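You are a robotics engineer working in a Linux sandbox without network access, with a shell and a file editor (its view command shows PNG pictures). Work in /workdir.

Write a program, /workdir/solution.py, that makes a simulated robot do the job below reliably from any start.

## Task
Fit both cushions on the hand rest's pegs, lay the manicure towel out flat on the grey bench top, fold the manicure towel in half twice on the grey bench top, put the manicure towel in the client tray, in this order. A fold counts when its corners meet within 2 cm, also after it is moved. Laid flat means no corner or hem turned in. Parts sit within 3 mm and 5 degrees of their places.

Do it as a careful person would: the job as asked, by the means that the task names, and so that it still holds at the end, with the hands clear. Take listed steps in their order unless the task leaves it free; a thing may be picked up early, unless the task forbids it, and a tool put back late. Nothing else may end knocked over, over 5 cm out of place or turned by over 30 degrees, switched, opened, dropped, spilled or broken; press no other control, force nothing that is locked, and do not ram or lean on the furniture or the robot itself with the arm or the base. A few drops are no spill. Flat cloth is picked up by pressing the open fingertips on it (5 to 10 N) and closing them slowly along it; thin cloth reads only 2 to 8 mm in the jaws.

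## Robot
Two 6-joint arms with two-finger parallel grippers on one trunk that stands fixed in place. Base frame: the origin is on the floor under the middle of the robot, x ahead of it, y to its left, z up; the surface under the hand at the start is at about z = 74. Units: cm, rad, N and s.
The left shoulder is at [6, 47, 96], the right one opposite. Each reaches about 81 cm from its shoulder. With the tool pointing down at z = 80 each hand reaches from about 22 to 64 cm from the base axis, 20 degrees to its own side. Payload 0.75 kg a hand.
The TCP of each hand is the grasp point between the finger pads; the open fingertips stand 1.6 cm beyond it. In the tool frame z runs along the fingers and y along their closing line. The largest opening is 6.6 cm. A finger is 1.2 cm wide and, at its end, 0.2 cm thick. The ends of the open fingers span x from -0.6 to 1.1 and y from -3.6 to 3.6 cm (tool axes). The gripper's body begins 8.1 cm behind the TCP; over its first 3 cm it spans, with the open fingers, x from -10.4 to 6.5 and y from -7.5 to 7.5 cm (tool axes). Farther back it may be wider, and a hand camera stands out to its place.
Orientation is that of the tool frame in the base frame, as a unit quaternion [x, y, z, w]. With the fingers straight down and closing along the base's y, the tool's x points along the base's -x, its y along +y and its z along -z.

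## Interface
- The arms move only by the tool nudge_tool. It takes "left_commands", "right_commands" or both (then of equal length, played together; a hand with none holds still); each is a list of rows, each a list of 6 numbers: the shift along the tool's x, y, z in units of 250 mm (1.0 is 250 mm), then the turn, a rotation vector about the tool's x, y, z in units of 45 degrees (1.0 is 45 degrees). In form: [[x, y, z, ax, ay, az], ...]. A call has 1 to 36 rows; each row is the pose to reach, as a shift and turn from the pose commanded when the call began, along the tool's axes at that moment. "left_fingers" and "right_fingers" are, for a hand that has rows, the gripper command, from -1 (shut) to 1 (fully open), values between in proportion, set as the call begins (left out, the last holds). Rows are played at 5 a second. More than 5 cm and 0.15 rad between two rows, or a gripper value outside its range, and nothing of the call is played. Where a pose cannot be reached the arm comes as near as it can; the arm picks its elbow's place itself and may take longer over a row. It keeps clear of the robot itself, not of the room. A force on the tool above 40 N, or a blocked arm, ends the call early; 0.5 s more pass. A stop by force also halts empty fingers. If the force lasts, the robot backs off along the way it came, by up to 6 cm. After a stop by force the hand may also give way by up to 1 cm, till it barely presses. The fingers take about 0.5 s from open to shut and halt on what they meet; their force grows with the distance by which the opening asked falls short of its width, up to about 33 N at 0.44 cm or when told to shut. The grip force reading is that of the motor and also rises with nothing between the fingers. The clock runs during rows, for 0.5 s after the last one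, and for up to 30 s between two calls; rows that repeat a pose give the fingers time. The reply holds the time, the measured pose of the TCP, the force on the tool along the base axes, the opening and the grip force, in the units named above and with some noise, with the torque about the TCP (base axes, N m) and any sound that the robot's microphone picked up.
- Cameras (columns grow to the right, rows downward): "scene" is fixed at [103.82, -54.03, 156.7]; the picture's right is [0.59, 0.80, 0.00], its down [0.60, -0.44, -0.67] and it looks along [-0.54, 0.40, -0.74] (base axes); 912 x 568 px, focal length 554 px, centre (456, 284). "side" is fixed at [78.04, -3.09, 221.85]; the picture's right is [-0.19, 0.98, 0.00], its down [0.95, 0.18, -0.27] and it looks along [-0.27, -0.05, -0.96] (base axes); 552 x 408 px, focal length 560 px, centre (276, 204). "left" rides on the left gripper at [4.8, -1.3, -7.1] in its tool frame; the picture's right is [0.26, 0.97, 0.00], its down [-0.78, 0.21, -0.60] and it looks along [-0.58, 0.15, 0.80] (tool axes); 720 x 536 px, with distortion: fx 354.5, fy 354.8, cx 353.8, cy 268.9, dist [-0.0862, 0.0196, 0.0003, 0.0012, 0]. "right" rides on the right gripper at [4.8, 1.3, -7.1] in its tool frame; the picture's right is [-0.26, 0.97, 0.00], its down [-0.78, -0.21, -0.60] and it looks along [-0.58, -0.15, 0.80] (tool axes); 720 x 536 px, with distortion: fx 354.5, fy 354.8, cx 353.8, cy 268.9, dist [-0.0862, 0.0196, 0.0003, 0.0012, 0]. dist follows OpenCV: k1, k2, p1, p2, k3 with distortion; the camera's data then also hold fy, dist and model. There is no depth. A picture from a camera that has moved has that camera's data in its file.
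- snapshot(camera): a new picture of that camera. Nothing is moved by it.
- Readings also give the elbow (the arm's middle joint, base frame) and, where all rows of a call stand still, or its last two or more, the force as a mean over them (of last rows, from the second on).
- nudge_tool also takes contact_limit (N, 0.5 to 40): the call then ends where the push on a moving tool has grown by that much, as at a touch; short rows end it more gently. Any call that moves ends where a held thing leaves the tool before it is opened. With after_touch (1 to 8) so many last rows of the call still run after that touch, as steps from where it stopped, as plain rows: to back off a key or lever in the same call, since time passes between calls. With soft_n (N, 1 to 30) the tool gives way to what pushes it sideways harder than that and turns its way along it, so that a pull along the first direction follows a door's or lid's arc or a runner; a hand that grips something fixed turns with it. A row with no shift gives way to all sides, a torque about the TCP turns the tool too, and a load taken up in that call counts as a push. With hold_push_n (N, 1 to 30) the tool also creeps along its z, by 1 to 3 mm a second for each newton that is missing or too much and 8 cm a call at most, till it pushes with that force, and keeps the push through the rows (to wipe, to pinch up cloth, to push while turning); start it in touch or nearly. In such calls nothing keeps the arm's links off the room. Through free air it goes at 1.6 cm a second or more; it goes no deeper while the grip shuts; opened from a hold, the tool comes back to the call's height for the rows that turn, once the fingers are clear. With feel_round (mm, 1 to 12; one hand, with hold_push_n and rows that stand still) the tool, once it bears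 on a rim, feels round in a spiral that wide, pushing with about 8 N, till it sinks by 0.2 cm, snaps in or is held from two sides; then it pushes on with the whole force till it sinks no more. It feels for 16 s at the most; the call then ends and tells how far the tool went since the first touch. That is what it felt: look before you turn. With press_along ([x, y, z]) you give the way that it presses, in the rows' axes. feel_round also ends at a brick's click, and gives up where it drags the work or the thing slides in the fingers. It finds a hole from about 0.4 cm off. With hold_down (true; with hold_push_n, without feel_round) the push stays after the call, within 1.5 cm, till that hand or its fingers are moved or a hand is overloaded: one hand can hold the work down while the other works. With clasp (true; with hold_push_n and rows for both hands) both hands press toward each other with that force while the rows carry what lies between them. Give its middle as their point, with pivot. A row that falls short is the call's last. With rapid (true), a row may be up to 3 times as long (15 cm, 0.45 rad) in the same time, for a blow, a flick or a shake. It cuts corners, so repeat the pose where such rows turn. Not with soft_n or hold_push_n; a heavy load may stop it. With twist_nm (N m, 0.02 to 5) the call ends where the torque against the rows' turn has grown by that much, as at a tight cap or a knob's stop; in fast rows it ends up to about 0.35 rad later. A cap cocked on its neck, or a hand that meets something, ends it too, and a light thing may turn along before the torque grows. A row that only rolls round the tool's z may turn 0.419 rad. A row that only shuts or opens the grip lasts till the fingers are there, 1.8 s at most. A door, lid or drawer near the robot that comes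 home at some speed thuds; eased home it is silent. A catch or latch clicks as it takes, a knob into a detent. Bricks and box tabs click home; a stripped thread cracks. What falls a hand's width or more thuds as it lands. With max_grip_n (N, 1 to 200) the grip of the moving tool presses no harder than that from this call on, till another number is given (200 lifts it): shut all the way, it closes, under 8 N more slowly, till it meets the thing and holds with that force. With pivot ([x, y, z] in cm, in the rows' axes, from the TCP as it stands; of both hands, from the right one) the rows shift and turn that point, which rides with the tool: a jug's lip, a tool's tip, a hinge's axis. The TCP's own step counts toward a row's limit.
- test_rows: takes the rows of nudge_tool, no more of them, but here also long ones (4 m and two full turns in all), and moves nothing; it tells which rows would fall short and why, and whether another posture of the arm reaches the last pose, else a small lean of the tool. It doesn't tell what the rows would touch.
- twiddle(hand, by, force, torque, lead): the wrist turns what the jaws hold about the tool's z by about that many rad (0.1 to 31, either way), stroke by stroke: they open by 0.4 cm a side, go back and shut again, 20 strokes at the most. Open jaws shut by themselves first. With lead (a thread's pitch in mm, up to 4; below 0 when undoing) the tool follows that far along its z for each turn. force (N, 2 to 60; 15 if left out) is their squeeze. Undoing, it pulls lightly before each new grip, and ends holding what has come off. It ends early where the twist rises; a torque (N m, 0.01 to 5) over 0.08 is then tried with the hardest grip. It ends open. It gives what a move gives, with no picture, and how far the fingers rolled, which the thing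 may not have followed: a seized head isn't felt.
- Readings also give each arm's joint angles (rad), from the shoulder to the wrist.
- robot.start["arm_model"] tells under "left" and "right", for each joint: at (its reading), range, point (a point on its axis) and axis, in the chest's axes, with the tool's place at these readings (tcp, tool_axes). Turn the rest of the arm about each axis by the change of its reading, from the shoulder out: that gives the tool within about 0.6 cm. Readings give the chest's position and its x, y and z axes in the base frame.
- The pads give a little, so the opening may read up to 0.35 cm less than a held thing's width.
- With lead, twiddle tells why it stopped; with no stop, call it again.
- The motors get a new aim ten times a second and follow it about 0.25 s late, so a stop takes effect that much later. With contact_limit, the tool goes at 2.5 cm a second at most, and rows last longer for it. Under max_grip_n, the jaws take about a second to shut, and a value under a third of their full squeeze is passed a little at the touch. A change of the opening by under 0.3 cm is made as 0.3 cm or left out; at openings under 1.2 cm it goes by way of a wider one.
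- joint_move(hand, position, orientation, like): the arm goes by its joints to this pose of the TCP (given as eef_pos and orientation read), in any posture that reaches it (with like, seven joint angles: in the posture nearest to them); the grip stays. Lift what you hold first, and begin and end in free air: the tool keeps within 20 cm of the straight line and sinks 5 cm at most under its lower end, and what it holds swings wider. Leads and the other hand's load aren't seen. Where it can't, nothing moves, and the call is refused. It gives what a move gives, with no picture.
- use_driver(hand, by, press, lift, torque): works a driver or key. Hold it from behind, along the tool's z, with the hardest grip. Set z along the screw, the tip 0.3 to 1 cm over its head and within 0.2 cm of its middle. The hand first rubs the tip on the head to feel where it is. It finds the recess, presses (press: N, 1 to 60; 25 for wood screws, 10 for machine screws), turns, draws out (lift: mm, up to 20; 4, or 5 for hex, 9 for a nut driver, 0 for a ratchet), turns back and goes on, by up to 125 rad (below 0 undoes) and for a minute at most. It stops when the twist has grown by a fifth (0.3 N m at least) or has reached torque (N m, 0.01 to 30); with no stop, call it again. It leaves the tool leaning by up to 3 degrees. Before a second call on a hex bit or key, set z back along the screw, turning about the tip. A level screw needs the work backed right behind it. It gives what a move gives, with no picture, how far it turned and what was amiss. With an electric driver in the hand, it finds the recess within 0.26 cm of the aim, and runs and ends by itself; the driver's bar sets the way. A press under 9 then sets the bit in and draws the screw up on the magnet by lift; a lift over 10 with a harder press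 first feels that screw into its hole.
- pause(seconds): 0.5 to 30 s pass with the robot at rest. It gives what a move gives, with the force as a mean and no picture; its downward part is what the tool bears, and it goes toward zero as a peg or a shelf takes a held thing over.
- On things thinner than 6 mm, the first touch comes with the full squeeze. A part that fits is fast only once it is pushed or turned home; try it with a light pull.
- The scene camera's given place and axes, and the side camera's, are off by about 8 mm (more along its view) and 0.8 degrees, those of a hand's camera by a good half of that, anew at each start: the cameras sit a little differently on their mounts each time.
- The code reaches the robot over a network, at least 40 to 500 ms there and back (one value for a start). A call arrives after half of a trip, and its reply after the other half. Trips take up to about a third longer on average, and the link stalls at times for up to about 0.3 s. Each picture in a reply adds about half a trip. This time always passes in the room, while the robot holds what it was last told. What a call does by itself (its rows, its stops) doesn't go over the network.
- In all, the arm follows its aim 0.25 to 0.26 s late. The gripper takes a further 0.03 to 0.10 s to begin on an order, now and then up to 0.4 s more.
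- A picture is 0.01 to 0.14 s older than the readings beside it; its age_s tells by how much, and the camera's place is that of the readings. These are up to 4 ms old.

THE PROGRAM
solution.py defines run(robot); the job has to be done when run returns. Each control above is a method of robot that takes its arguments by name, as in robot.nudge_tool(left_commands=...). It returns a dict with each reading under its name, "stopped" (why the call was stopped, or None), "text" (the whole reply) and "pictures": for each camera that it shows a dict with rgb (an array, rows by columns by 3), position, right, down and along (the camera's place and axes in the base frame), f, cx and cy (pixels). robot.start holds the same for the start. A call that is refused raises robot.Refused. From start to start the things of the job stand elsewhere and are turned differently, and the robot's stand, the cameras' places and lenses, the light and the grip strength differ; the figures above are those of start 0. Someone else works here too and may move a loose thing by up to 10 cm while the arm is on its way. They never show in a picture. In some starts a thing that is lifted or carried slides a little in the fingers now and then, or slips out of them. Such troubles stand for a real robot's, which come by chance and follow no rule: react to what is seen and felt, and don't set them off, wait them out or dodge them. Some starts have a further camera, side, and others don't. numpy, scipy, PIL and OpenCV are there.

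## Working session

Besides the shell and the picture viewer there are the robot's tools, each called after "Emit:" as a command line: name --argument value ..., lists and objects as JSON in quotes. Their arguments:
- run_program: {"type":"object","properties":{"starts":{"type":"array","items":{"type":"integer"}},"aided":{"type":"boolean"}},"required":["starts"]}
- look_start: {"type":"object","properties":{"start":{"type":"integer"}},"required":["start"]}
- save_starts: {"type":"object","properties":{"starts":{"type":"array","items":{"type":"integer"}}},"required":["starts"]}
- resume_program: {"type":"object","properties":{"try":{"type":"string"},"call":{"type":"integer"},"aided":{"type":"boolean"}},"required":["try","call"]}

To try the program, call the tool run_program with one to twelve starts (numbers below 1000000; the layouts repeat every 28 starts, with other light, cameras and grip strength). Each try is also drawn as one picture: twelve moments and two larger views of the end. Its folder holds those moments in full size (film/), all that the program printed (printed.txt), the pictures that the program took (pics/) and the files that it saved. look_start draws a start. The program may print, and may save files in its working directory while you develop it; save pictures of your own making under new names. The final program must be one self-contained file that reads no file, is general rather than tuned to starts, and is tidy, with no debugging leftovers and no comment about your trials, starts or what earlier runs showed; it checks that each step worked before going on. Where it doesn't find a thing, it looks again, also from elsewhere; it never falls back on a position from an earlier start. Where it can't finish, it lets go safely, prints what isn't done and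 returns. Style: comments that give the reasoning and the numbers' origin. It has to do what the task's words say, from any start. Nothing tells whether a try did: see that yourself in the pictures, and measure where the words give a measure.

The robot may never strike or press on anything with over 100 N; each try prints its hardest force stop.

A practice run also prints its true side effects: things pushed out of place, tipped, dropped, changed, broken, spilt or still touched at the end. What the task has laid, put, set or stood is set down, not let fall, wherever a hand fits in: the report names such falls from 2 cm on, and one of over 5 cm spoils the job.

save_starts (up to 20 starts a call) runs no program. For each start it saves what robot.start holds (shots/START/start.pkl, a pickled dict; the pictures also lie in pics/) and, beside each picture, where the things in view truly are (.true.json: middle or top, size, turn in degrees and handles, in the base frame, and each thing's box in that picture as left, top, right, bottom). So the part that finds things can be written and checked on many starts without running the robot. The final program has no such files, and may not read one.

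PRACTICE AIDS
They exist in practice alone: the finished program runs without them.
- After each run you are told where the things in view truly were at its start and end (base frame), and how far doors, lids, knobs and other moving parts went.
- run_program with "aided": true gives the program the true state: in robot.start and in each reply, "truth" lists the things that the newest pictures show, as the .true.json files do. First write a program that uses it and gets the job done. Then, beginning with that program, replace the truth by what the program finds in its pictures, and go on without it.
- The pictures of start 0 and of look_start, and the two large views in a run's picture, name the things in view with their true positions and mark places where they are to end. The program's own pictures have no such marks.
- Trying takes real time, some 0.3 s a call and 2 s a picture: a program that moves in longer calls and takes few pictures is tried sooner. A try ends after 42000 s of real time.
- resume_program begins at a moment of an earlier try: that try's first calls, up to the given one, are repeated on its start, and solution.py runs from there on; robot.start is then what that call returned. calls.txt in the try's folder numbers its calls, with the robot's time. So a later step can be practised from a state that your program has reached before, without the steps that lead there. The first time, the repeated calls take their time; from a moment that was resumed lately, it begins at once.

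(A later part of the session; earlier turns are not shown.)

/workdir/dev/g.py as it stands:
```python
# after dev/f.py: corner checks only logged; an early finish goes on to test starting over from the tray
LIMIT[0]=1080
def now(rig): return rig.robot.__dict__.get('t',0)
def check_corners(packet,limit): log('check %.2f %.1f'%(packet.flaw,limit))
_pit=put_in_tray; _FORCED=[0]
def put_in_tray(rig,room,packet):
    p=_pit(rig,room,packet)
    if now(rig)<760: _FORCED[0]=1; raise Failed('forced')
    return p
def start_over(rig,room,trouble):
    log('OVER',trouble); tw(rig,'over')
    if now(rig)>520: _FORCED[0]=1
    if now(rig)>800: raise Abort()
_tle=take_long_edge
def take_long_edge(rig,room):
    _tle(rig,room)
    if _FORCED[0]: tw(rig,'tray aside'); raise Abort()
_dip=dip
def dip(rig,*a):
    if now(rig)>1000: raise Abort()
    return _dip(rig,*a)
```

View /workdir/v/a.png

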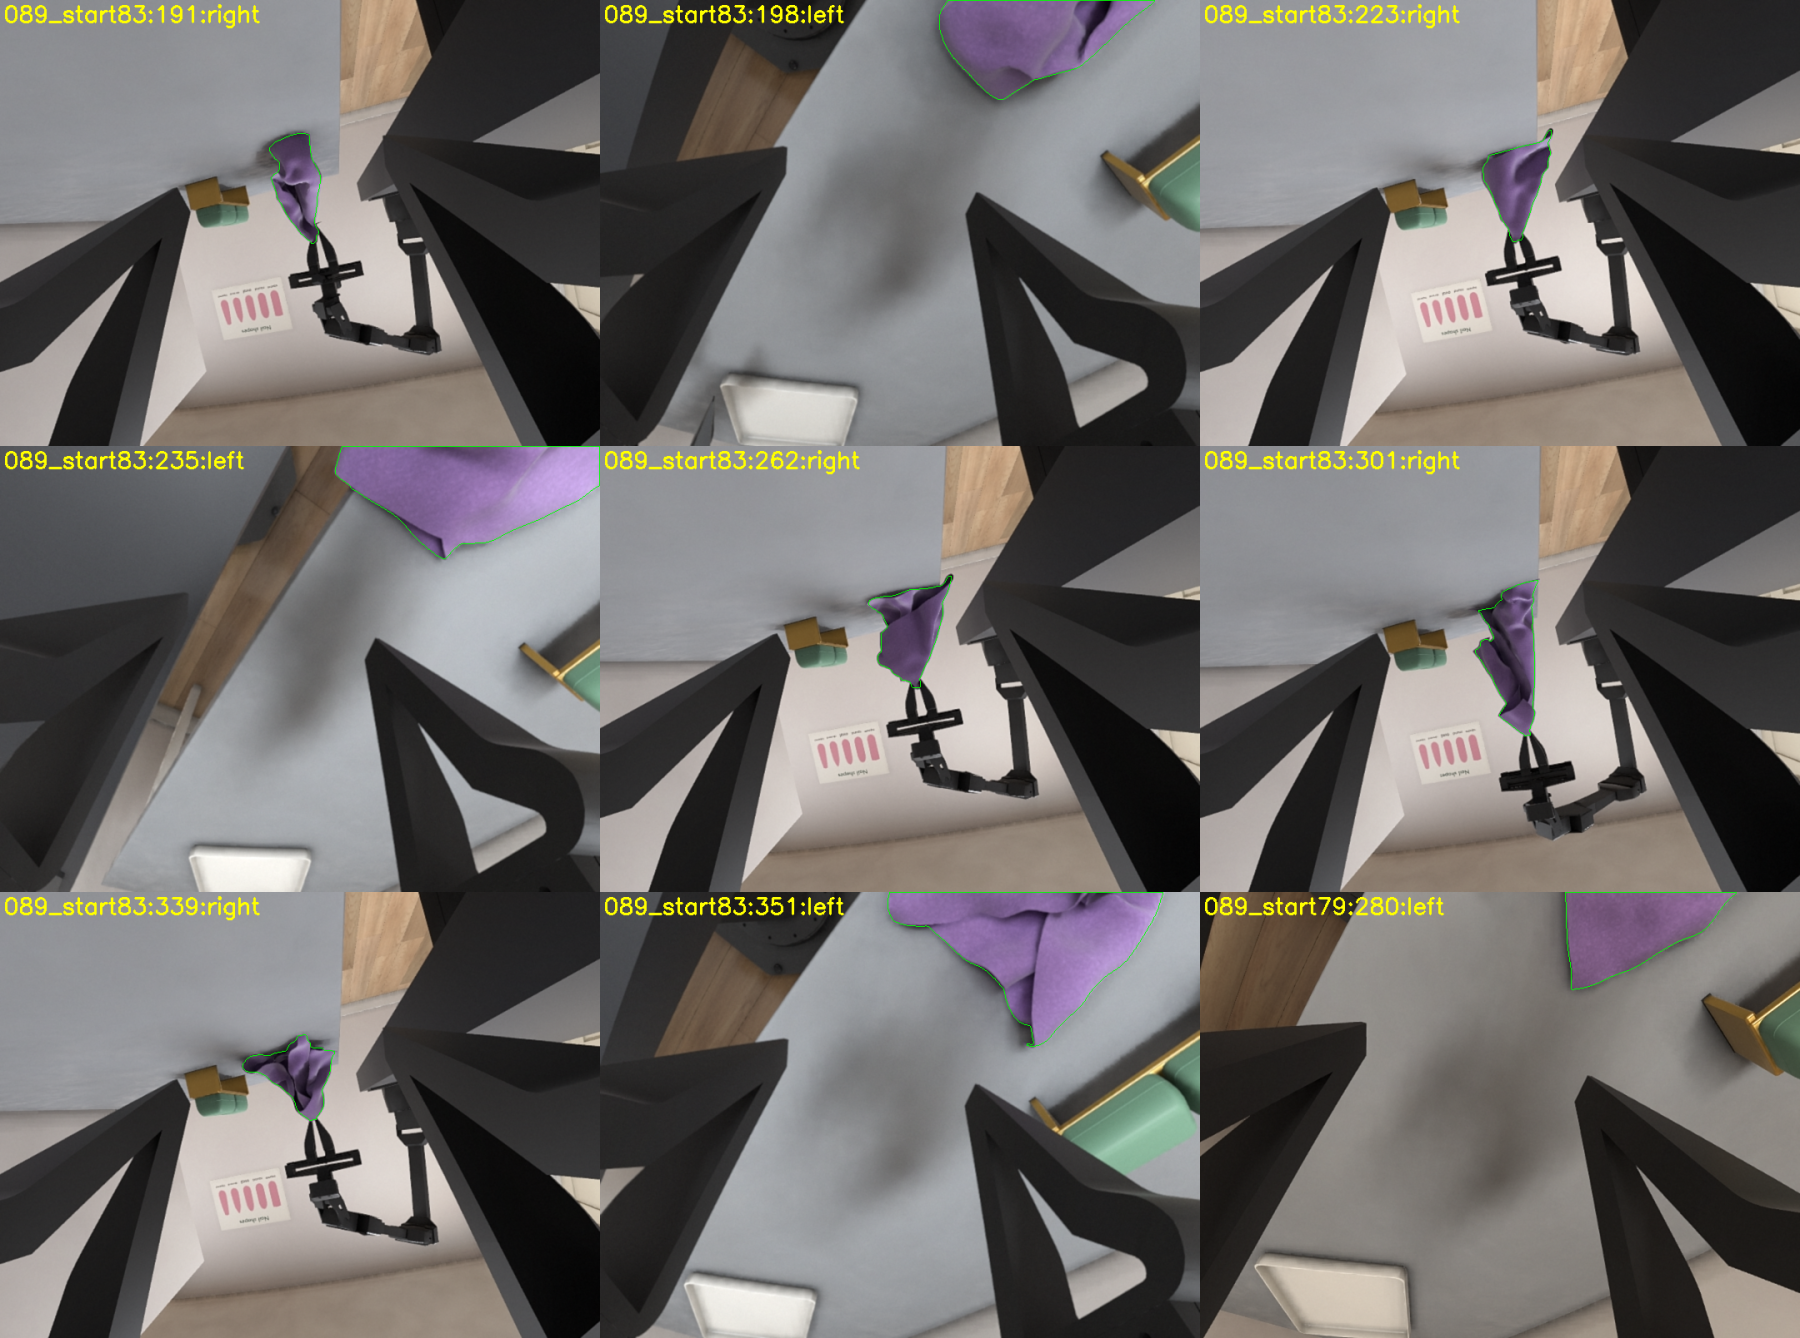

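```bash
cd /workdir; ls; wc -l src/*.py dev/f.py dev/g.py dev/h.py; cat b.sh; cat r.sh
```

```text
__pycache__
b.sh
crop.sh
dev
l.sh
last.sh
m.sh
mont.py
old
p.sh
pics
r.sh
runs
shots
show_truth.py
solution.py
src
start0
v
z.sh
    35 src/10_head.py
   153 src/20_geometry.py
    86 src/30_arm.py
   185 src/40_vision.py
   253 src/50_rig.py
   160 src/60_survey.py
   269 src/70_cushions.py
   210 src/75_room.py
   226 src/80_cloth.py
   172 src/82_sight.py
   358 src/85_spread.py
   216 src/87_fold.py
    44 src/88_tray.py
    64 src/90_run.py
    40 dev/f.py
    21 dev/g.py
    66 dev/h.py
  2558 total
#!/bin/bash
cd /workdir; cat src/[1-9]*.py "$@" > solution.py; python3 -m py_compile solution.py
#!/bin/bash
# r.sh RUN CHECKPOINT devfile : build a resume program
cd /workdir; echo "BLOB='$(base64 -w0 runs/$1/cp_$2.pkl)'" > dev/_blob.py; ./b.sh dev/h.py dev/_blob.py "${@:3}"
python3 -c "
import pickle; print('call',pickle.load(open('runs/$1/cp_$2.pkl','rb'))['n'])"
```

```bash
cd /workdir; cat src/85_spread.py
```

```text
# ---------------------------------------------------------------- spreading the towel
#
# Hung from any point, the towel ends below in a corner; hung from that one, in the opposite
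# corner.  Held by these two it hangs in two flaps, whose tips are the other corners.  One
# hand changes over to such a tip, and the towel hangs open from a long edge.

CORNER_PINCHES = ((3.5, 5.0), (3.0, 4.2), (4.0, 5.5))   # how far inside a tip, and the opening
# The hands' headings that leave the cloth between them untwisted.  It leaves a pinched corner
# at the back of the left hand and at the front of the right one.
BY_DIAGONAL = {"left": np.pi / 2, "right": np.pi / 2}
BY_LONG_EDGE = {"left": np.pi / 4, "right": 3 * np.pi / 4}
BY_HEM = {"left": -np.pi / 2, "right": np.pi / 2}


def pinch_heap(rig, hand):
    """Pinch the towel, however it lies, on the side that is nearest to a hand's shoulder."""
    def nearest(view):
        spots = towel_spots(view, 4.0)
        return min(spots, key=lambda spot: norm(spot - rig.arms[hand].shoulder[:2]), default=None)
    for _ in range(4):
        spot = next((s for s in map(nearest, views_from_anywhere(rig)) if s is not None), None)
        if spot is None:
            raise Failed("the towel is not to be seen")
        # With the fingers leaning by 30 degrees an arm reaches 68 cm.
        if hand == "left" and norm(spot - rig.arms[hand].shoulder[:2]) > 66:
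            return False
        heading = bearing(rig, hand, spot)
        rig.park([other(hand)])
        spot = nearest(look_down(rig, {hand: (spot + 2 * direction(heading), heading)}, 32)[hand])
        log("heap", hand, spot)  # DEBUG
        if spot is not None and pinch(rig, hand, spot, heading, 5.5, stiffness=0.3):
            return True
        rig.park([hand])
    raise Failed("the fingers do not get hold of the towel")


def take_heap(rig, room):
    """The towel in the left hand; if that cannot reach it, the right one draws it over first."""
    for _ in range(3):
        if pinch_heap(rig, "left"):
            return
        pinch_heap(rig, "right")
        rig.rise(["right"], 12, speed=1.5)
        rig.travel({"right": reach_pose(rig, "right", at_height((room.lane, 2), 12))}, speed=2.5)
        rig.move("right", reach_pose(rig, "right", at_height((room.lane, 4), 1.5)), speed=1.5)
        release(rig, ["right"])
        rig.park(["right"])
        tw(rig, "fetched")  # DEBUG
    raise Failed("the towel stays out of the left hand's reach")


def pinch_tip(rig, hand, tip, within=9.0, lean=0.0):
    """Look closely at a tip that is known to within some cm, and pinch it."""
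    for depth, opening in CORNER_PINCHES:
        spot = (tip.place - 4 * direction(tip.outward), bearing(rig, hand, tip.place))
        tip = find_tip(towel_edge(look_down(rig, {hand: spot}, 25, lean / 2)[hand]), tip, within)
        log(" tip", hand, tip.place, "%.0f" % np.degrees(tip.outward))  # DEBUG
        heading = tip.outward if hand == "left" else tip.outward + np.pi
        if pinch(rig, hand, tip.place - depth * direction(tip.outward), heading, opening, lean=lean):
            return
    raise Failed("the fingers do not get hold of the towel's tip")


def dip(rig, room, heading, height):
    """Hang the towel from the left hand and draw its lowest tip out along the lane.

    The tip touches on a shallow ramp, so that it trails flat and clear of the other cloth,
    which still hangs.  Returns the hanging length and that tip.
    """
    def hold_at(y, height):
        return reach_pose(rig, "left", at_height((room.lane, y), height), tool_axes(heading))
    rig.rise(HANDS, 14, speed=2)
    level_views = (rig.gaze("right", at_height((room.lane, -6), 12), np.radians(angle), lean, 36)
                   for lean in (0.95, 0.8) for angle in (90, 105, 120))
    rig.travel({"left": hold_at(-6, height),
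                "right": max(level_views, key=lambda pose: min(rig.arms["right"].ease(pose), 0.5))},
               grips={"right": MAX_OPENING})
    for _ in range(4):
        rig.hold(["left"], 4)
        check_hold(rig, ["left"])
        gap = gap_under(rig.look("right"), rig.tips("left")[:2])
        length = rig.tips("left")[2] - BENCH_Z - gap
        if 2.5 < gap < 18:  # clear of the bench, and near the camera's own height
            break
        rig.move("left", hold_at(-6, np.clip(length + 12, 18, 54)))
    tw(rig, "hang %.1f" % length)  # DEBUG
    ramp = ((-6, 1.5), (4, -3.2), (14, -8), (19, -8.5))
    rig.move("left", *[hold_at(y, max(length + over, 3)) for y, over in ramp], speed=2.5)
    check_hold(rig, ["left"])
    edge = towel_edge(rig.look("right"))
    tw(rig, "dipped")  # DEBUG
    if len(edge) < 20:
        raise Failed("the trailing towel is not to be seen")
    return length, Tip(edge[edge[:, 1].argmin()], -np.pi / 2)


def take_diagonal(rig, room, by_tip):
    """From a hold in the left hand, on a tip or anywhere, to two opposite corners."""
    for count in range(7):
        heading = BY_DIAGONAL["left"] if by_tip else -np.pi / 2
        length, tip = dip(rig, room, heading, 50 if by_tip else 33)
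        log("dip", count, tip.place, "%.1f" % length)  # DEBUG
        # Pinched at a corner the towel hangs by 36 to 42 cm, unless it is still caught in itself.
        if by_tip and length > 36.5 - 0.5 * count:
            pinch_tip(rig, "right", tip, lean=0.6)
            return
        end = (room.lane, np.clip(19 + 0.8 * (length - 8), 22, room.lane_end))
        rig.move("left", reach_pose(rig, "left", at_height(end, 1.2), tool_axes(heading)), speed=2.5)
        if not by_tip:
            move_tray(rig, room, lambda: room.tray_aside, 2.0)
            tw(rig, "tray aside")  # DEBUG
        release(rig, ["left"])
        pinch_tip(rig, "left", tip)
        by_tip = True
    raise Failed("the towel does not hang from a corner")


def corner_station(rig, middle, width, headings):
    """Both hands' poses for holding two corners on either side of a point."""
    return {hand: reach_pose(rig, hand, middle + [0, side(hand) * width / 2, 0], tool_axes(headings[hand]))
            for hand in HANDS}


def hoist(rig, room, headings):
    """Lift the towel clear of the bench with both hands and pull it taut; their distance."""
    width = min(span(rig) - 0.5, 34)
    rig.rise(HANDS, 15, speed=2)
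    rig.travel(corner_station(rig, at_height(room.sheet + [9, 0], 36), width, headings), speed=2)
    stretch(rig)
    tw(rig, "  up %.1f" % span(rig))  # DEBUG
    return span(rig)


def shake_out(rig, length, end, way, headings, slack, short=0.0):
    """Shake the hoisted towel, which hangs by `length`, and lay it down, going `way` along x.

    The hands stop `short` before and over their end.
    """
    def station(distance, height):
        middle = at_height(end - [way * max(distance, short), 0], max(height, short))
        return corner_station(rig, middle, width, headings)
    width = span(rig) - slack
    shake(rig)
    lay(rig, station, length, ramp=8 - 2 * min(way, 0), speed=3.2)


def change_over(rig, room):
    """Lay down the towel that hangs from its diagonal, and move one hand to the upper flap's tip.

    False if it shows no flaps.
    """
    end = np.array([max(room.edge + 4.5, 27.5), room.sheet[1]])
    shake_out(rig, 22, end, -1, BY_DIAGONAL, slack=1.5)
    views = {camera: rig.look(camera) for camera in rig.fixed_cameras}
    found = max((find_flaps(rig, view) for view in views.values()), key=len)
    checkpoint(rig, "M", room=vars(room))  # DEBUG
    if not found:
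        return False
    if len(found) == 1:
        hand, tip = "left" if found[0].place[1] > end[1] else "right", found[0]
    else:
        tips = {"right": found[0], "left": found[1]}
        hand = upper_flap(views["scene"], tips)
        tip = tips[hand]
    log("upper", hand)  # DEBUG
    if hand == "left":  # its flap is hard to reach: draw it up to 5 cm short of the rest
        closer = np.array([0, np.clip(min(room.rest[1] - 5, 12.5) - tip.place[1], 0, 10)])
        carry(rig, [{h: rig.pose(h).shifted(np.r_[closer, 0.3]) for h in HANDS}], 1.5)
        tip = Tip(tip.place + closer, tip.outward)
    release(rig, [hand])
    pinch_tip(rig, hand, tip, within=5)
    tw(rig, "adjacent")  # DEBUG
    return True


def take_long_edge(rig, room):
    """From a heap to the towel hoisted by the two ends of a long edge.

    Pinched 3.5 cm inside its corners, the diagonal spans 41.4 cm, a long edge 34.8 and a
    short one 22.6; along an edge the bends round the fingers take up to 5 cm of that.
    """
    take_heap(rig, room)
    for count in range(5):
        take_diagonal(rig, room, by_tip=count > 0)
        checkpoint(rig, "diag", room=vars(room))  # DEBUG
        if hoist(rig, room, BY_DIAGONAL) > 39 and change_over(rig, room):
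            if hoist(rig, room, BY_LONG_EDGE) > 26.5:
                return
        rig.hold(["right"], 3, {"right": MAX_OPENING})
        rig.move("right", rig.pose("right").shifted([0, -12, 6]))
    raise Failed("the hands do not get the ends of a long edge")


# ---------------------------------------------------------------- laying it flat
#
# Corners that hung free come down flat, those that were pinched anyhow do not.  So the towel
# is laid with its free hem near the robot, taken up neatly along that hem and laid once more.

SHEET_HALF = np.array([TOWEL_SHORT, TOWEL_LONG]) / 2
EDGE_OPENING = 5.2      # for a pinch at an edge of the spread towel
LIP = 1.4               # the cloth left outside a pinch along the hem, for a fingertip to stand on
HEM_HANG = 22.6         # from such a pinch to the far hem; part of the ridge hangs out of the jaws
Curl = namedtuple("Curl", "hand tip depth")     # a corner that is turned in by some depth


def survey_sheet(rig, place, short=0.75):
    """The towel as it lies, each hand's part of its outline, and its curled corners.

    Those are `short` cm or more off their places.  The towel is flat if there are none;
    where more than its corners is amiss, they are None.
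    """
    sheet, edges = survey_patch(rig, place, SHEET_HALF, 30, 0.2)
    # A hem that is turned in by 1 cm takes that much from the outline.
    if sheet.flaw > 3.5 or np.abs(sheet.half - SHEET_HALF).max() > 0.45:
        return sheet, edges, None
    curls = []
    for hand, edge in edges.items():
        own = refit_patch(sheet, edge)
        inside = -box_distance(unplaced(own.place, edge), own.half)
        for x in (-1, 1):
            tip = Tip(corner_of(own, x, side(hand)), own.place[2] + np.arctan2(side(hand), x))
            gaps = norm(edge - tip.place)
            log("  corner", hand, x, "%.2f %.2f" % (gaps.min(), inside[gaps < gaps.min() + 1].max()))  # DEBUG
            # A flat tip shows to within 0.3 cm.  One that is only hidden leaves no cut across it.
            if gaps.min() > short and inside[gaps < gaps.min() + 1].max() > 0.4:
                curls.append(Curl(hand, tip, gaps.min()))
    explained = 0.7 * max((curl.depth for curl in curls), default=0)
    return sheet, edges, curls if sheet.flaw < 1.05 + explained else None


def uncurl(rig, curl):
    """Turn a corner out and press it flat; False if the hand cannot get at it.

    The shut fingers hover inside the curl and open along the corner's diagonal, which moves
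    one of them outward at an even height.
    """
    hand, outward = curl.hand, direction(curl.tip.outward)
    last = 0.7 + MAX_OPENING / 2    # from here the outer finger stands 0.7 cm inside the tip
    first = max(last, 2 * curl.depth + 1.2)
    try:
        pose = level_pose(rig, hand, curl.tip.place - last * outward, curl.tip.outward + np.pi / 2,
                          MAX_OPENING, period=np.pi, stiffness=5)
    except Failed:
        return False
    along = pose.R[:2, 1] @ outward
    if abs(along) < 0.97 or clearance(pose, MAX_OPENING, [rest_obstacle(rig)]) < 0.7:
        return False
    start = pose.shifted(np.r_[(last - first) * outward, 0])
    rig.rise([hand], 10)
    rig.travel({hand: start.shifted(10 * UP)}, grips={hand: 0.3})
    rig.settle(hand, start.shifted(1.6 * UP), 0.2)
    rig.move(hand, start.shifted(0.4 * UP), speed=0.4)
    bear(rig, hand, start.apply(TIP), rows=6)
    hover(rig, hand, 0.5)
    rig.hold([hand], 4, {hand: MAX_OPENING})
    rig.move(hand, Pose(np.r_[pose.p[:2], rig.pose(hand).p[2]], pose.R), speed=0.5)
    tw(rig, "  skimmed")  # DEBUG
    bear(rig, hand, pose.apply(TIP), roll=-0.03 * along, rows=10)
    tw(rig, "  pressed")  # DEBUG
    rig.move(hand, rig.pose(hand).shifted(5 * UP), speed=1.0)
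    return True


def pinch_sheet(rig, patches, beyond):
    """Pinch both short edges some cm beyond their middles, each as its own hand has seen it."""
    pinches = {}
    for hand, own in patches.items():
        xy = placed(own.place, np.array([beyond[hand], side(hand) * (own.half[1] - 2)]))
        pinches[hand] = level_pose(rig, hand, xy, own.place[2] - side(hand) * np.pi / 2, EDGE_OPENING,
                                   stiffness=5)
    rig.travel({hand: pose.shifted(6 * UP) for hand, pose in pinches.items()},
               grips={hand: EDGE_OPENING for hand in HANDS}, max_grip_n=33)
    for hand in HANDS:
        press(rig, hand, pinches[hand])
    shut(rig, HANDS)
    tw(rig, "  pinched")  # DEBUG
    return pinches


def near_corners(edges):
    """For each hand the whole towel as its near corner suggests, and whether that hem is flat."""
    patches, flat = {}, True
    for hand, edge in edges.items():
        if len(edge) < 100:
            raise Failed("the towel has not opened out")
        signs = np.array([-1, side(hand)])
        tip = edge[np.argmax(edge @ signs)]
        guess = Patch(np.r_[tip - signs * SHEET_HALF, 0], SHEET_HALF, np.inf)
        own = refit_patch(guess, edge[norm(edge - tip) < 11], scales=(2, 0.7, 0.25))
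        square = own.flaw < 1.4 and abs(own.place[2]) < 0.5    # a small curl leaves room to pinch
        patches[hand], flat = own if square else guess, flat and square
    hem = norm(corner_of(patches["left"], -1, 1) - corner_of(patches["right"], -1, -1))
    log("  hem %.1f" % hem, flat)  # DEBUG
    if hem < 24:
        raise Failed("the towel has not opened out")
    return patches, flat and abs(hem - TOWEL_LONG) < 2


def lay_away(rig, room, headings):
    """Lay the hoisted towel down with its free hem near the robot; its place."""
    hem = np.array([max(room.edge + 6, 29.5), room.sheet[1] - 1.5])
    # Stopping short keeps the left gripper's body over the cushions.
    shake_out(rig, HEM_HANG + 1, hem + [22, 0], 1, headings, slack=0.5, short=4)
    release(rig, HANDS)
    return np.r_[hem + [SHEET_HALF[0], 0], 0]


def lay_sheet(rig, room, pinches):
    """Lift the towel by the ridge along its near hem and lay it out flat; its place."""
    def station(xy, height, width, tilt=0.0):
        return {hand: reach_pose(rig, hand, at_height(xy + [0, side(hand) * width / 2], height),
                                 about_y(tilt) @ square[hand]) for hand in HANDS}
    square = {hand: about_z(-wrap(angle_of(pose.R[:, 1]), np.pi)) @ pose.R for hand, pose in pinches.items()}
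    end = room.sheet + [LIP + 8, 0]
    rig.rise(HANDS, 4, speed=1.5)
    carry(rig, [station(end + [3, 0], 28, span(rig) - 0.8)], 2)
    stretch(rig)
    width = span(rig)
    tw(rig, "  up")  # DEBUG
    shake(rig)
    # The fingers land backing off by 1 cm and pointing toward the robot, so that the lip of
    # cloth under them lands that way too.  Then they tip over onto it and stroke the ridge out.
    lay(rig, lambda distance, height: station(end + [distance - 1, 0], max(height, 2), width, 0.2 * (height < 9)),
        HEM_HANG, ramp=7, speed=3.2)
    carry(rig, [station(end - [0.3, 0], 0.9, width, 0.2), station(end, 0.5, width, -0.08)], 0.7)
    tw(rig, "  down")  # DEBUG
    unpinch(rig, HANDS, 4.0, stroke=6.5)
    return np.r_[room.sheet + [SHEET_HALF[0], 0], 0]


def flatten(rig, room):
    """From the towel hoisted by a long edge to the flat one's patch and outlines.

    A corner or hem that lies under the towel can stay so however often it is laid.  Then the
    towel is turned round, which also turns it over and brings that part on top.
    """
    place, neatly = lay_away(rig, room, BY_LONG_EDGE), False
    for _ in range(12):
        sheet, edges, curls = survey_sheet(rig, place)
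        tw(rig, "sheet %s" % (curls and [(c.hand, round(c.depth, 2)) for c in curls]))  # DEBUG
        checkpoint(rig, "rough%d" % _, room=vars(room), sheet=tuple(sheet), edges=edges, place=place)  # DEBUG
        if curls and sum(uncurl(rig, curl) for curl in curls):
            sheet, edges, curls = survey_sheet(rig, place, short=1.0)   # turned out, a tip may stand up
            tw(rig, "sheet %s" % (curls and [(c.hand, round(c.depth, 2)) for c in curls]))  # DEBUG
        if curls == []:
            return sheet, edges
        patches, flat_hem = near_corners(edges)
        pinches = pinch_sheet(rig, patches, dict.fromkeys(HANDS, LIP + EDGE_OPENING / 2 - SHEET_HALF[0]))
        if not holds(rig, HANDS):
            unpinch(rig, HANDS, EDGE_OPENING)
        elif flat_hem and not neatly:
            place, neatly = lay_sheet(rig, room, pinches), True
        else:
            hoist(rig, room, BY_HEM)
            place, neatly = lay_away(rig, room, BY_HEM), False
    raise Failed("a corner or hem stays turned in")
```

```bash
cd /workdir; cat src/87_fold.py src/88_tray.py src/90_run.py
```

```text
# ---------------------------------------------------------------- folding
#
# Both hands pinch the line of a fold at its ends and lift it, so that the halves hang side by
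# side with their hems level; then the doubled cloth is laid down like a single sheet.

# Pulled taut in the second fold, the outer layer creeps toward the open side: by 1.4 cm at the
# left end, which comes on top, and by 0.5 at the right.  So the first fold is made this far
# beyond the middle, which leaves that layer short by twice as much.
FOLD_LEAD = {"left": 0.5, "right": 0.25}
STRIP_HALF = np.array([7.1, TOWEL_LONG / 2])
PACKET_HALF = np.array([7.15, TOWEL_LONG / 4])
STRIP_SPOTS = {"left": -5.8, "right": 5.25}     # 1.3 cm inside the fold, 1.1 inside the upper hem
RAIL = grid([-3, 3], [-7.5, 7.5], [-8.1])  # the widest part of a gripper, which carries its fingers


def fold_stations(rig, pinches, yaw, width):
    """A function for both hands' poses round a middle, the pinched line lying across `yaw`.

    Each tool may tip about that line, which does not change its pinch: by `tilt`, or as
    near to that as the arm reaches with the gripper's body clear of the bench.
    """
    def station(xy, height, yaw=yaw, tilt=0, to_line=about_z(-yaw)):
        poses = {}
        for hand, pose in pinches.items():
            arm = rig.arms[hand]
            point = at_height(xy + side(hand) * width / 2 * direction(yaw + np.pi / 2), height)
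            options = [tip_pose(point, about_z(yaw) @ about_y(-angle) @ to_line @ pose.R)
                       for angle in np.radians(sorted(range(-66, 67, 3), key=lambda a: abs(a - tilt)))]
            options = [p for p in options if p.apply(RAIL)[:, 2].min() > BENCH_Z + 1]
            enough = min(0.3, max(map(arm.ease, options)) - 0.05)
            poses[hand] = next(p for p in options if arm.ease(p) > enough)
        return poses
    return station


def lift_fold(rig, pinches, yaw, height, pull):
    """Lift the pinched line and pull it taut; the function for its stations."""
    middle = (rig.tips("left") + rig.tips("right"))[:2] / 2
    width = norm(pinches["left"].apply(TIP) - pinches["right"].apply(TIP))
    loose = fold_stations(rig, pinches, yaw, width)
    carry(rig, [loose(middle, 4), loose(middle, height - 1)], 1.5)
    carry(rig, [fold_stations(rig, pinches, yaw, width + pull)(middle, height)], 0.5)
    rig.hold(HANDS, 3)
    tw(rig, "  hanging")  # DEBUG
    check_hold(rig, HANDS)
    return fold_stations(rig, pinches, yaw, span(rig))


def strip_pinches(place, lean):
    """The poses that pinch a strip across its middle: left at the fold, right at the hems.

    The hands stand back to back, 10 degrees apart so that their cameras clear each other.
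    """
    spots = {hand: at_height(placed(place, np.array([x, 0])), 0) for hand, x in STRIP_SPOTS.items()}
    return {"left": tip_pose(spots["left"], tool_axes(place[2] + np.pi, -lean - np.radians(10))),
            "right": tip_pose(spots["right"], tool_axes(place[2], lean))}


def best_strip_pinches(rig, place):
    """The poses for pinching a strip that are the easiest and most upright, and their score."""
    options = []
    for lean in np.radians([-5, 0, -10, 5, 10, 15, 20]):
        poses = strip_pinches(place, lean)
        # A command that presses lies about 1 cm nearer to the robot's stand than the tool.
        eases = [rig.arms[hand].ease(poses[hand].shifted([x, 0, 0])) for hand in HANDS for x in (0, -1)]
        options.append((min(0.4, *eases) - 0.8 * max(lean, 0), poses))
    return max(options, key=lambda option: option[0])


def place_for_strip(rig, room):
    """Where the strip is best pinched.  That leaves little choice: a gripper has to fit in
    between it and the robot, and both hands have to reach its middle nearly upright.
    """
    middles = grid(np.arange(max(room.edge + 0.8, 29), max(room.edge + 2, 36), 0.4) + STRIP_HALF[0],
                   np.arange(room.sheet[1], -2, 0.6))
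    middles = middles[(middles + STRIP_HALF + [1.3, 0.8] < room.rest).any(1)]
    if not len(middles):
        raise Failed("the hand rest leaves no room for folding")
    middle = max(middles, key=lambda xy: best_strip_pinches(rig, np.r_[xy, 0])[0] - 0.01 * xy[1])
    log("  strip at", middle - [STRIP_HALF[0], 0], "ease %.2f" % best_strip_pinches(rig, np.r_[middle, 0])[0], "lean %.0f" % np.degrees(np.arcsin(best_strip_pinches(rig, np.r_[middle, 0])[1]["right"].R[0, 2])))  # DEBUG
    return np.r_[middle, 0]


def first_fold(rig, room, sheet, edges):
    """Fold the flat towel along its length; the strip, its fold toward the robot."""
    place = place_for_strip(rig, room)
    for _ in range(3):
        pinches = pinch_sheet(rig, {hand: refit_patch(sheet, edges[hand]) for hand in HANDS}, FOLD_LEAD)
        if holds(rig, HANDS):
            break
        unpinch(rig, HANDS, EDGE_OPENING)
        sheet, edges, curls = survey_sheet(rig, sheet.place)
        if curls != []:
            raise Failed("a missed pinch has rumpled the towel")
    else:
        raise Failed("the fingers do not get hold of the flat towel")
    station = lift_fold(rig, pinches, sheet.place[2], 18, pull=1.2)
    end = np.array([place[0] - STRIP_HALF[0] + 1.2, room.sheet[1]])
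    lay(rig, lambda distance, height: station(end + [distance, 0], height, 0), 12.2, ramp=10)
    if place[1] > end[1] + 0.3:     # there it has to be drawn, as the rest is in the way of the lay
        carry(rig, [station(np.array([end[0], place[1]]), 0.8, 0)], 1.2)
    release(rig, HANDS)
    return survey_strip(rig, place)


def survey_strip(rig, place):
    strip = survey_patch(rig, place, STRIP_HALF, 25, 0.3)[0]
    tw(rig, "strip")  # DEBUG
    # Hems that miss each other by 2 cm make the strip 1 cm wider.
    if abs(strip.half[0] - STRIP_HALF[0]) > 0.5 or abs(strip.half[1] - STRIP_HALF[1]) > 0.7 or strip.flaw > 1.5:
        raise Failed("the first fold's corners do not meet")
    return strip


def pinch_strip(rig, strip):
    """Pinch both layers of the strip across its middle."""
    ease, pinches = best_strip_pinches(rig, strip.place)
    log("  ease %.2f" % ease, [rig.arms[h].ease(pinches[h]) for h in HANDS])  # DEBUG
    # The left hand goes first: where both lean toward the robot, it stands under the right one.
    rig.travel({"left": pinches["left"].shifted(4 * UP), "right": pinches["right"].shifted([0, -16, 10])},
               grips={hand: EDGE_OPENING for hand in HANDS}, max_grip_n=33)
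    press(rig, "left", pinches["left"])
    rig.move("right", pinches["right"].shifted([0.7, 0, 4]))
    press(rig, "right", pinches["right"])
    # Closed half way, the fingers push up both layers in a hump.  Closing on along the bench
    # would squeeze the lower one out again, so the right hand first rises by a few mm.
    rig.hold(HANDS, 4, {hand: 2.0 for hand in HANDS}, max_grip_n=12)
    hover(rig, "right", 0.45)
    shut(rig, HANDS)


def second_fold(rig, strip):
    """Fold the strip across its length; the packet's place, its last fold to the right."""
    pinch_strip(rig, strip)
    tw(rig, "  pinched")  # DEBUG
    if not holds(rig, HANDS):   # the other hand's ridge would stay in the strip, so no second try
        raise Failed("the fingers do not get hold of the once folded towel")
    upright = strip_pinches(strip.place, np.radians(-3))
    station = lift_fold(rig, upright, strip.place[2] + np.pi / 2, 24, pull=1.3)
    # Nearer than x = 38.3 the left gripper would come too close to the robot's stand.
    end = np.array([max(strip.place[0], 38.3), strip.place[1] - 10.5])
    lay(rig, lambda distance, height: station(end + [0, distance], height, np.pi / 2, tilt=38),
        18.6, ramp=11, over=1.2, end=1.0)
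    release(rig, HANDS)
    part_hands(rig)
    rig.park(["left"])
    return even_up(rig, np.r_[end + [0, PACKET_HALF[1] - 1.3], 0])


def fold_pose(xy, height, yaw, tilt):
    """The right hand astride the last fold of a packet, its fingers tilted toward the hems."""
    return tip_pose(at_height(xy, height), about_z(yaw) @ about_x(tilt) @ tool_axes(0))


def grip_fold(rig, place, inset, tilt):
    """Grip the middle of a packet's last fold, which stands up in a ridge; the packet's place.

    The fingertips stay 1 cm over the bench and so leave the layers under them alone.
    """
    for opening in (3.8, 4.8):
        spot = placed(place, np.array([0, -7]))
        edge = towel_edge(look_down(rig, {"right": (spot, place[2])}, 26)["right"], 0.8)
        place = fit_patch(edge, place, PACKET_HALF, spread=0.1).place
        tw(rig, "packet before grip")  # DEBUG
        pose = fold_pose(placed(place, np.array([0, inset - PACKET_HALF[1]])), 1.0 + 0.3 * tilt,
                         place[2], tilt)
        rig.travel({"right": pose.shifted(-5 * pose.R[:, 2])}, grips={"right": opening}, max_grip_n=33)
        rig.settle("right", pose.shifted(-2 * pose.R[:, 2]), 0.2)
        rig.move("right", pose, speed=0.5)
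        rig.hold(["right"], 3, {"right": 0}, max_grip_n=33)
        log("  gripped", rig.tips("right") - pose.apply(TIP), rig.arms["right"].opening)  # DEBUG
        if holds(rig, ["right"]):
            return place
        release(rig, ["right"])
    raise Failed("the fingers do not get hold of the folded towel")


def even_up(rig, place):
    """Draw the packet's upper half back level with the lower one; its new place.

    Laid down, the upper half overhangs by 0.5 to 1 cm.  Taken upright and tipped over while
    the packet is drawn along, the fold pulls that half taut first.
    """
    place = grip_fold(rig, place, 0.9, 0.1)
    start, outward = rig.tips("right")[:2], direction(place[2] - np.pi / 2)
    rig.move("right", *[fold_pose(start + gone * outward, height, place[2], tilt) for gone, height, tilt
                        in ((1.0, 2.3, 0.5), (2.5, 4.6, 1.15), (4.5, 1.4, 0.75))], speed=1.2)
    release(rig, ["right"])
    return place + np.r_[3.5 * outward, 0]


def survey_packet(rig, place, floor):
    """The twice folded towel, with the distance between its corners for its flaw.

    Corners that miss each other make steps in the outline; the outermost points toward
    either side of the diagonal are the two that lie farthest apart.
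    """
    outward = bearing(rig, "right", place)
    heading = outward + wrap(place[2] - outward, np.pi)
    spot = placed(place, np.array([0, 3])) - 2 * direction(heading)
    edge = towel_edge(look_down(rig, {"right": (spot, heading)}, 38)["right"], floor + 0.4)
    packet = fit_patch(edge, place, PACKET_HALF)
    near = edge[norm(edge - corner_of(packet, 1, 1)) < 5]
    if len(near) < 20 or np.abs(packet.half - PACKET_HALF).max() > 0.7 or packet.flaw > 1.7:
        tw(rig, "packet bad")  # DEBUG
        raise Failed("the towel's layers do not lie on each other")
    ends = [near[np.argmax(near @ direction(packet.place[2] + angle))] for angle in np.radians([17, 73])]
    tw(rig, "packet est %.2f" % norm(ends[0] - ends[1]))  # DEBUG
    return packet._replace(flaw=norm(ends[0] - ends[1]))


def check_corners(packet, limit):
    if packet.flaw > limit:
        raise Failed(f"the folded towel's corners lie {packet.flaw:.1f} cm apart")


# ---------------------------------------------------------------- into the tray

TOW_INSET, TOW_TILT = 1.4, 0.52     # the grip on the fold: how far inside it, and its tilt


def draw_in(rig, place, tray):
    """Draw the packet over the rim by its fold, low, so that its layers never hang apart.

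    It swings in behind the hand like a trailer, about a point 13 cm back on its middle line,
    and the hand turns along with it.  Returns where it should then lie.
    """
    start = rig.tips("right")[:2]
    trailing = angle_of(start - tray[:2])
    for _ in range(4):  # the end depends on how the packet arrives, and that on the end
        end = tray[:2] - (PACKET_HALF[1] - TOW_INSET) * direction(trailing)
        length, axle, poses = norm(end - start), start + 13 * direction(place[2] + np.pi / 2), []
        for gone in np.linspace(0, length, int(length / 2)):
            xy = start + gone * unit(end - start)
            trailing = angle_of(axle - xy)
            axle = xy + 13 * direction(trailing)
            height = min(1.3 + 0.35 * gone, TRAY_RIM + 2.4, 1.5 + 0.75 * (length - gone))
            poses.append(fold_pose(xy, height, trailing - np.pi / 2, TOW_TILT))
    log("  draw", end, "yaw", np.degrees(wrap(trailing - tray[2], np.pi)), min(rig.arms["right"].ease(p) for p in poses))  # DEBUG
    rig.move("right", *poses, speed=2)
    check_hold(rig, ["right"])
    return np.r_[tray[:2], trailing - np.pi / 2]


def put_in_tray(rig, room, packet):
    """Bring the packet into the tray and see that it lies inside; the packet there."""
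    move_tray(rig, room, lambda: room.tray_aside, 3.0)
    place = draw_in(rig, grip_fold(rig, packet.place, TOW_INSET, TOW_TILT), room.tray)
    release(rig, ["right"])
    tw(rig, "drawn")  # DEBUG
    packet = survey_packet(rig, place, TRAY_FLOOR)
    room.tray, expected = None, room.tray   # the towel may have drawn it along
    locate_tray(rig, room, expected)
    corners = np.array([corner_of(packet, x, y) for x, y in grid([-1, 1], [-1, 1])])
    log("  inside", box_distance(unplaced(room.tray, corners), TRAY_HALF))  # DEBUG
    if box_distance(unplaced(room.tray, corners), TRAY_HALF).max() > 0.3:
        raise Failed("the towel lies on the tray's rim")
    return packet


# ---------------------------------------------------------------- the job

# How far apart the corners may show, attempt by attempt.  The task allows 2 cm and the pictures
# tell to about 0.2; the last packet goes into the tray as it is.
CORNER_LIMITS = (2.0, 2.0, 2.0, 2.2, np.inf)


def do_towel(rig, room):
    """Spread, fold and stow the towel; after any mishap it is taken up anew as a heap."""
    for limit in CORNER_LIMITS:
        try:
            take_long_edge(rig, room)
            sheet, edges = flatten(rig, room)
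            checkpoint(rig, "flat", room=vars(room), sheet=tuple(sheet), edges=edges)  # DEBUG
            strip = first_fold(rig, room, sheet, edges)
            checkpoint(rig, "strip", room=vars(room), strip=tuple(strip))  # DEBUG
            packet = survey_packet(rig, second_fold(rig, strip), 0.0)
            checkpoint(rig, "packet", room=vars(room), packet=tuple(packet))  # DEBUG
            check_corners(packet, limit)
            packet = put_in_tray(rig, room, packet)
            check_corners(packet, limit)
            return packet
        except MISHAPS as trouble:
            print("Starting over with the towel:", trouble)
            start_over(rig, room, trouble)  # DEBUG
            let_go(rig, room)
            room.tray = None    # the towel may draw it along
    raise Failed("every attempt has gone wrong")


def put_tray_back(rig, room, packet):
    """Slide the tray to where it stood, gripping it clear of the towel in it."""
    if room.tray_home is None:
        return
    cloth = np.zeros((0, 2))
    if packet is not None:
        outline = placed(packet.place, rectangle(packet.half, 12)[0].reshape(-1, 2))
        corners = [corner_of(packet, x, y) for x, y in grid([-1, 1], [-1, 1])]
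        cloth = unplaced(room.tray, np.r_[outline, corners])
    move_tray(rig, room, lambda: room.tray_home, 1.5, cloth)


def run(robot):
    rig, room, packet = Rig(robot), None, None
    step = "the cushions are not fitted and the towel is not folded"
    try:
        calibrate(rig)
        fit_cushions(rig)
        rig.park()
        step = "the towel is not folded and in the tray"
        room = Room(rig)
        checkpoint(rig, "cush", room=vars(room))  # DEBUG
        packet = do_towel(rig, room)
        step = "the towel is in the tray, but not folded neatly enough"
        check_corners(packet, 2.2)
    except MISHAPS as trouble:
        print(f"Not done: {step} ({trouble}).")
    try:
        if room is not None:
            put_tray_back(rig, room, packet)
        rig.park()
        tw(rig, "end")  # DEBUG
    except MISHAPS as trouble:
        print(f"Not done: the tray is not back in its place ({trouble}).")
```

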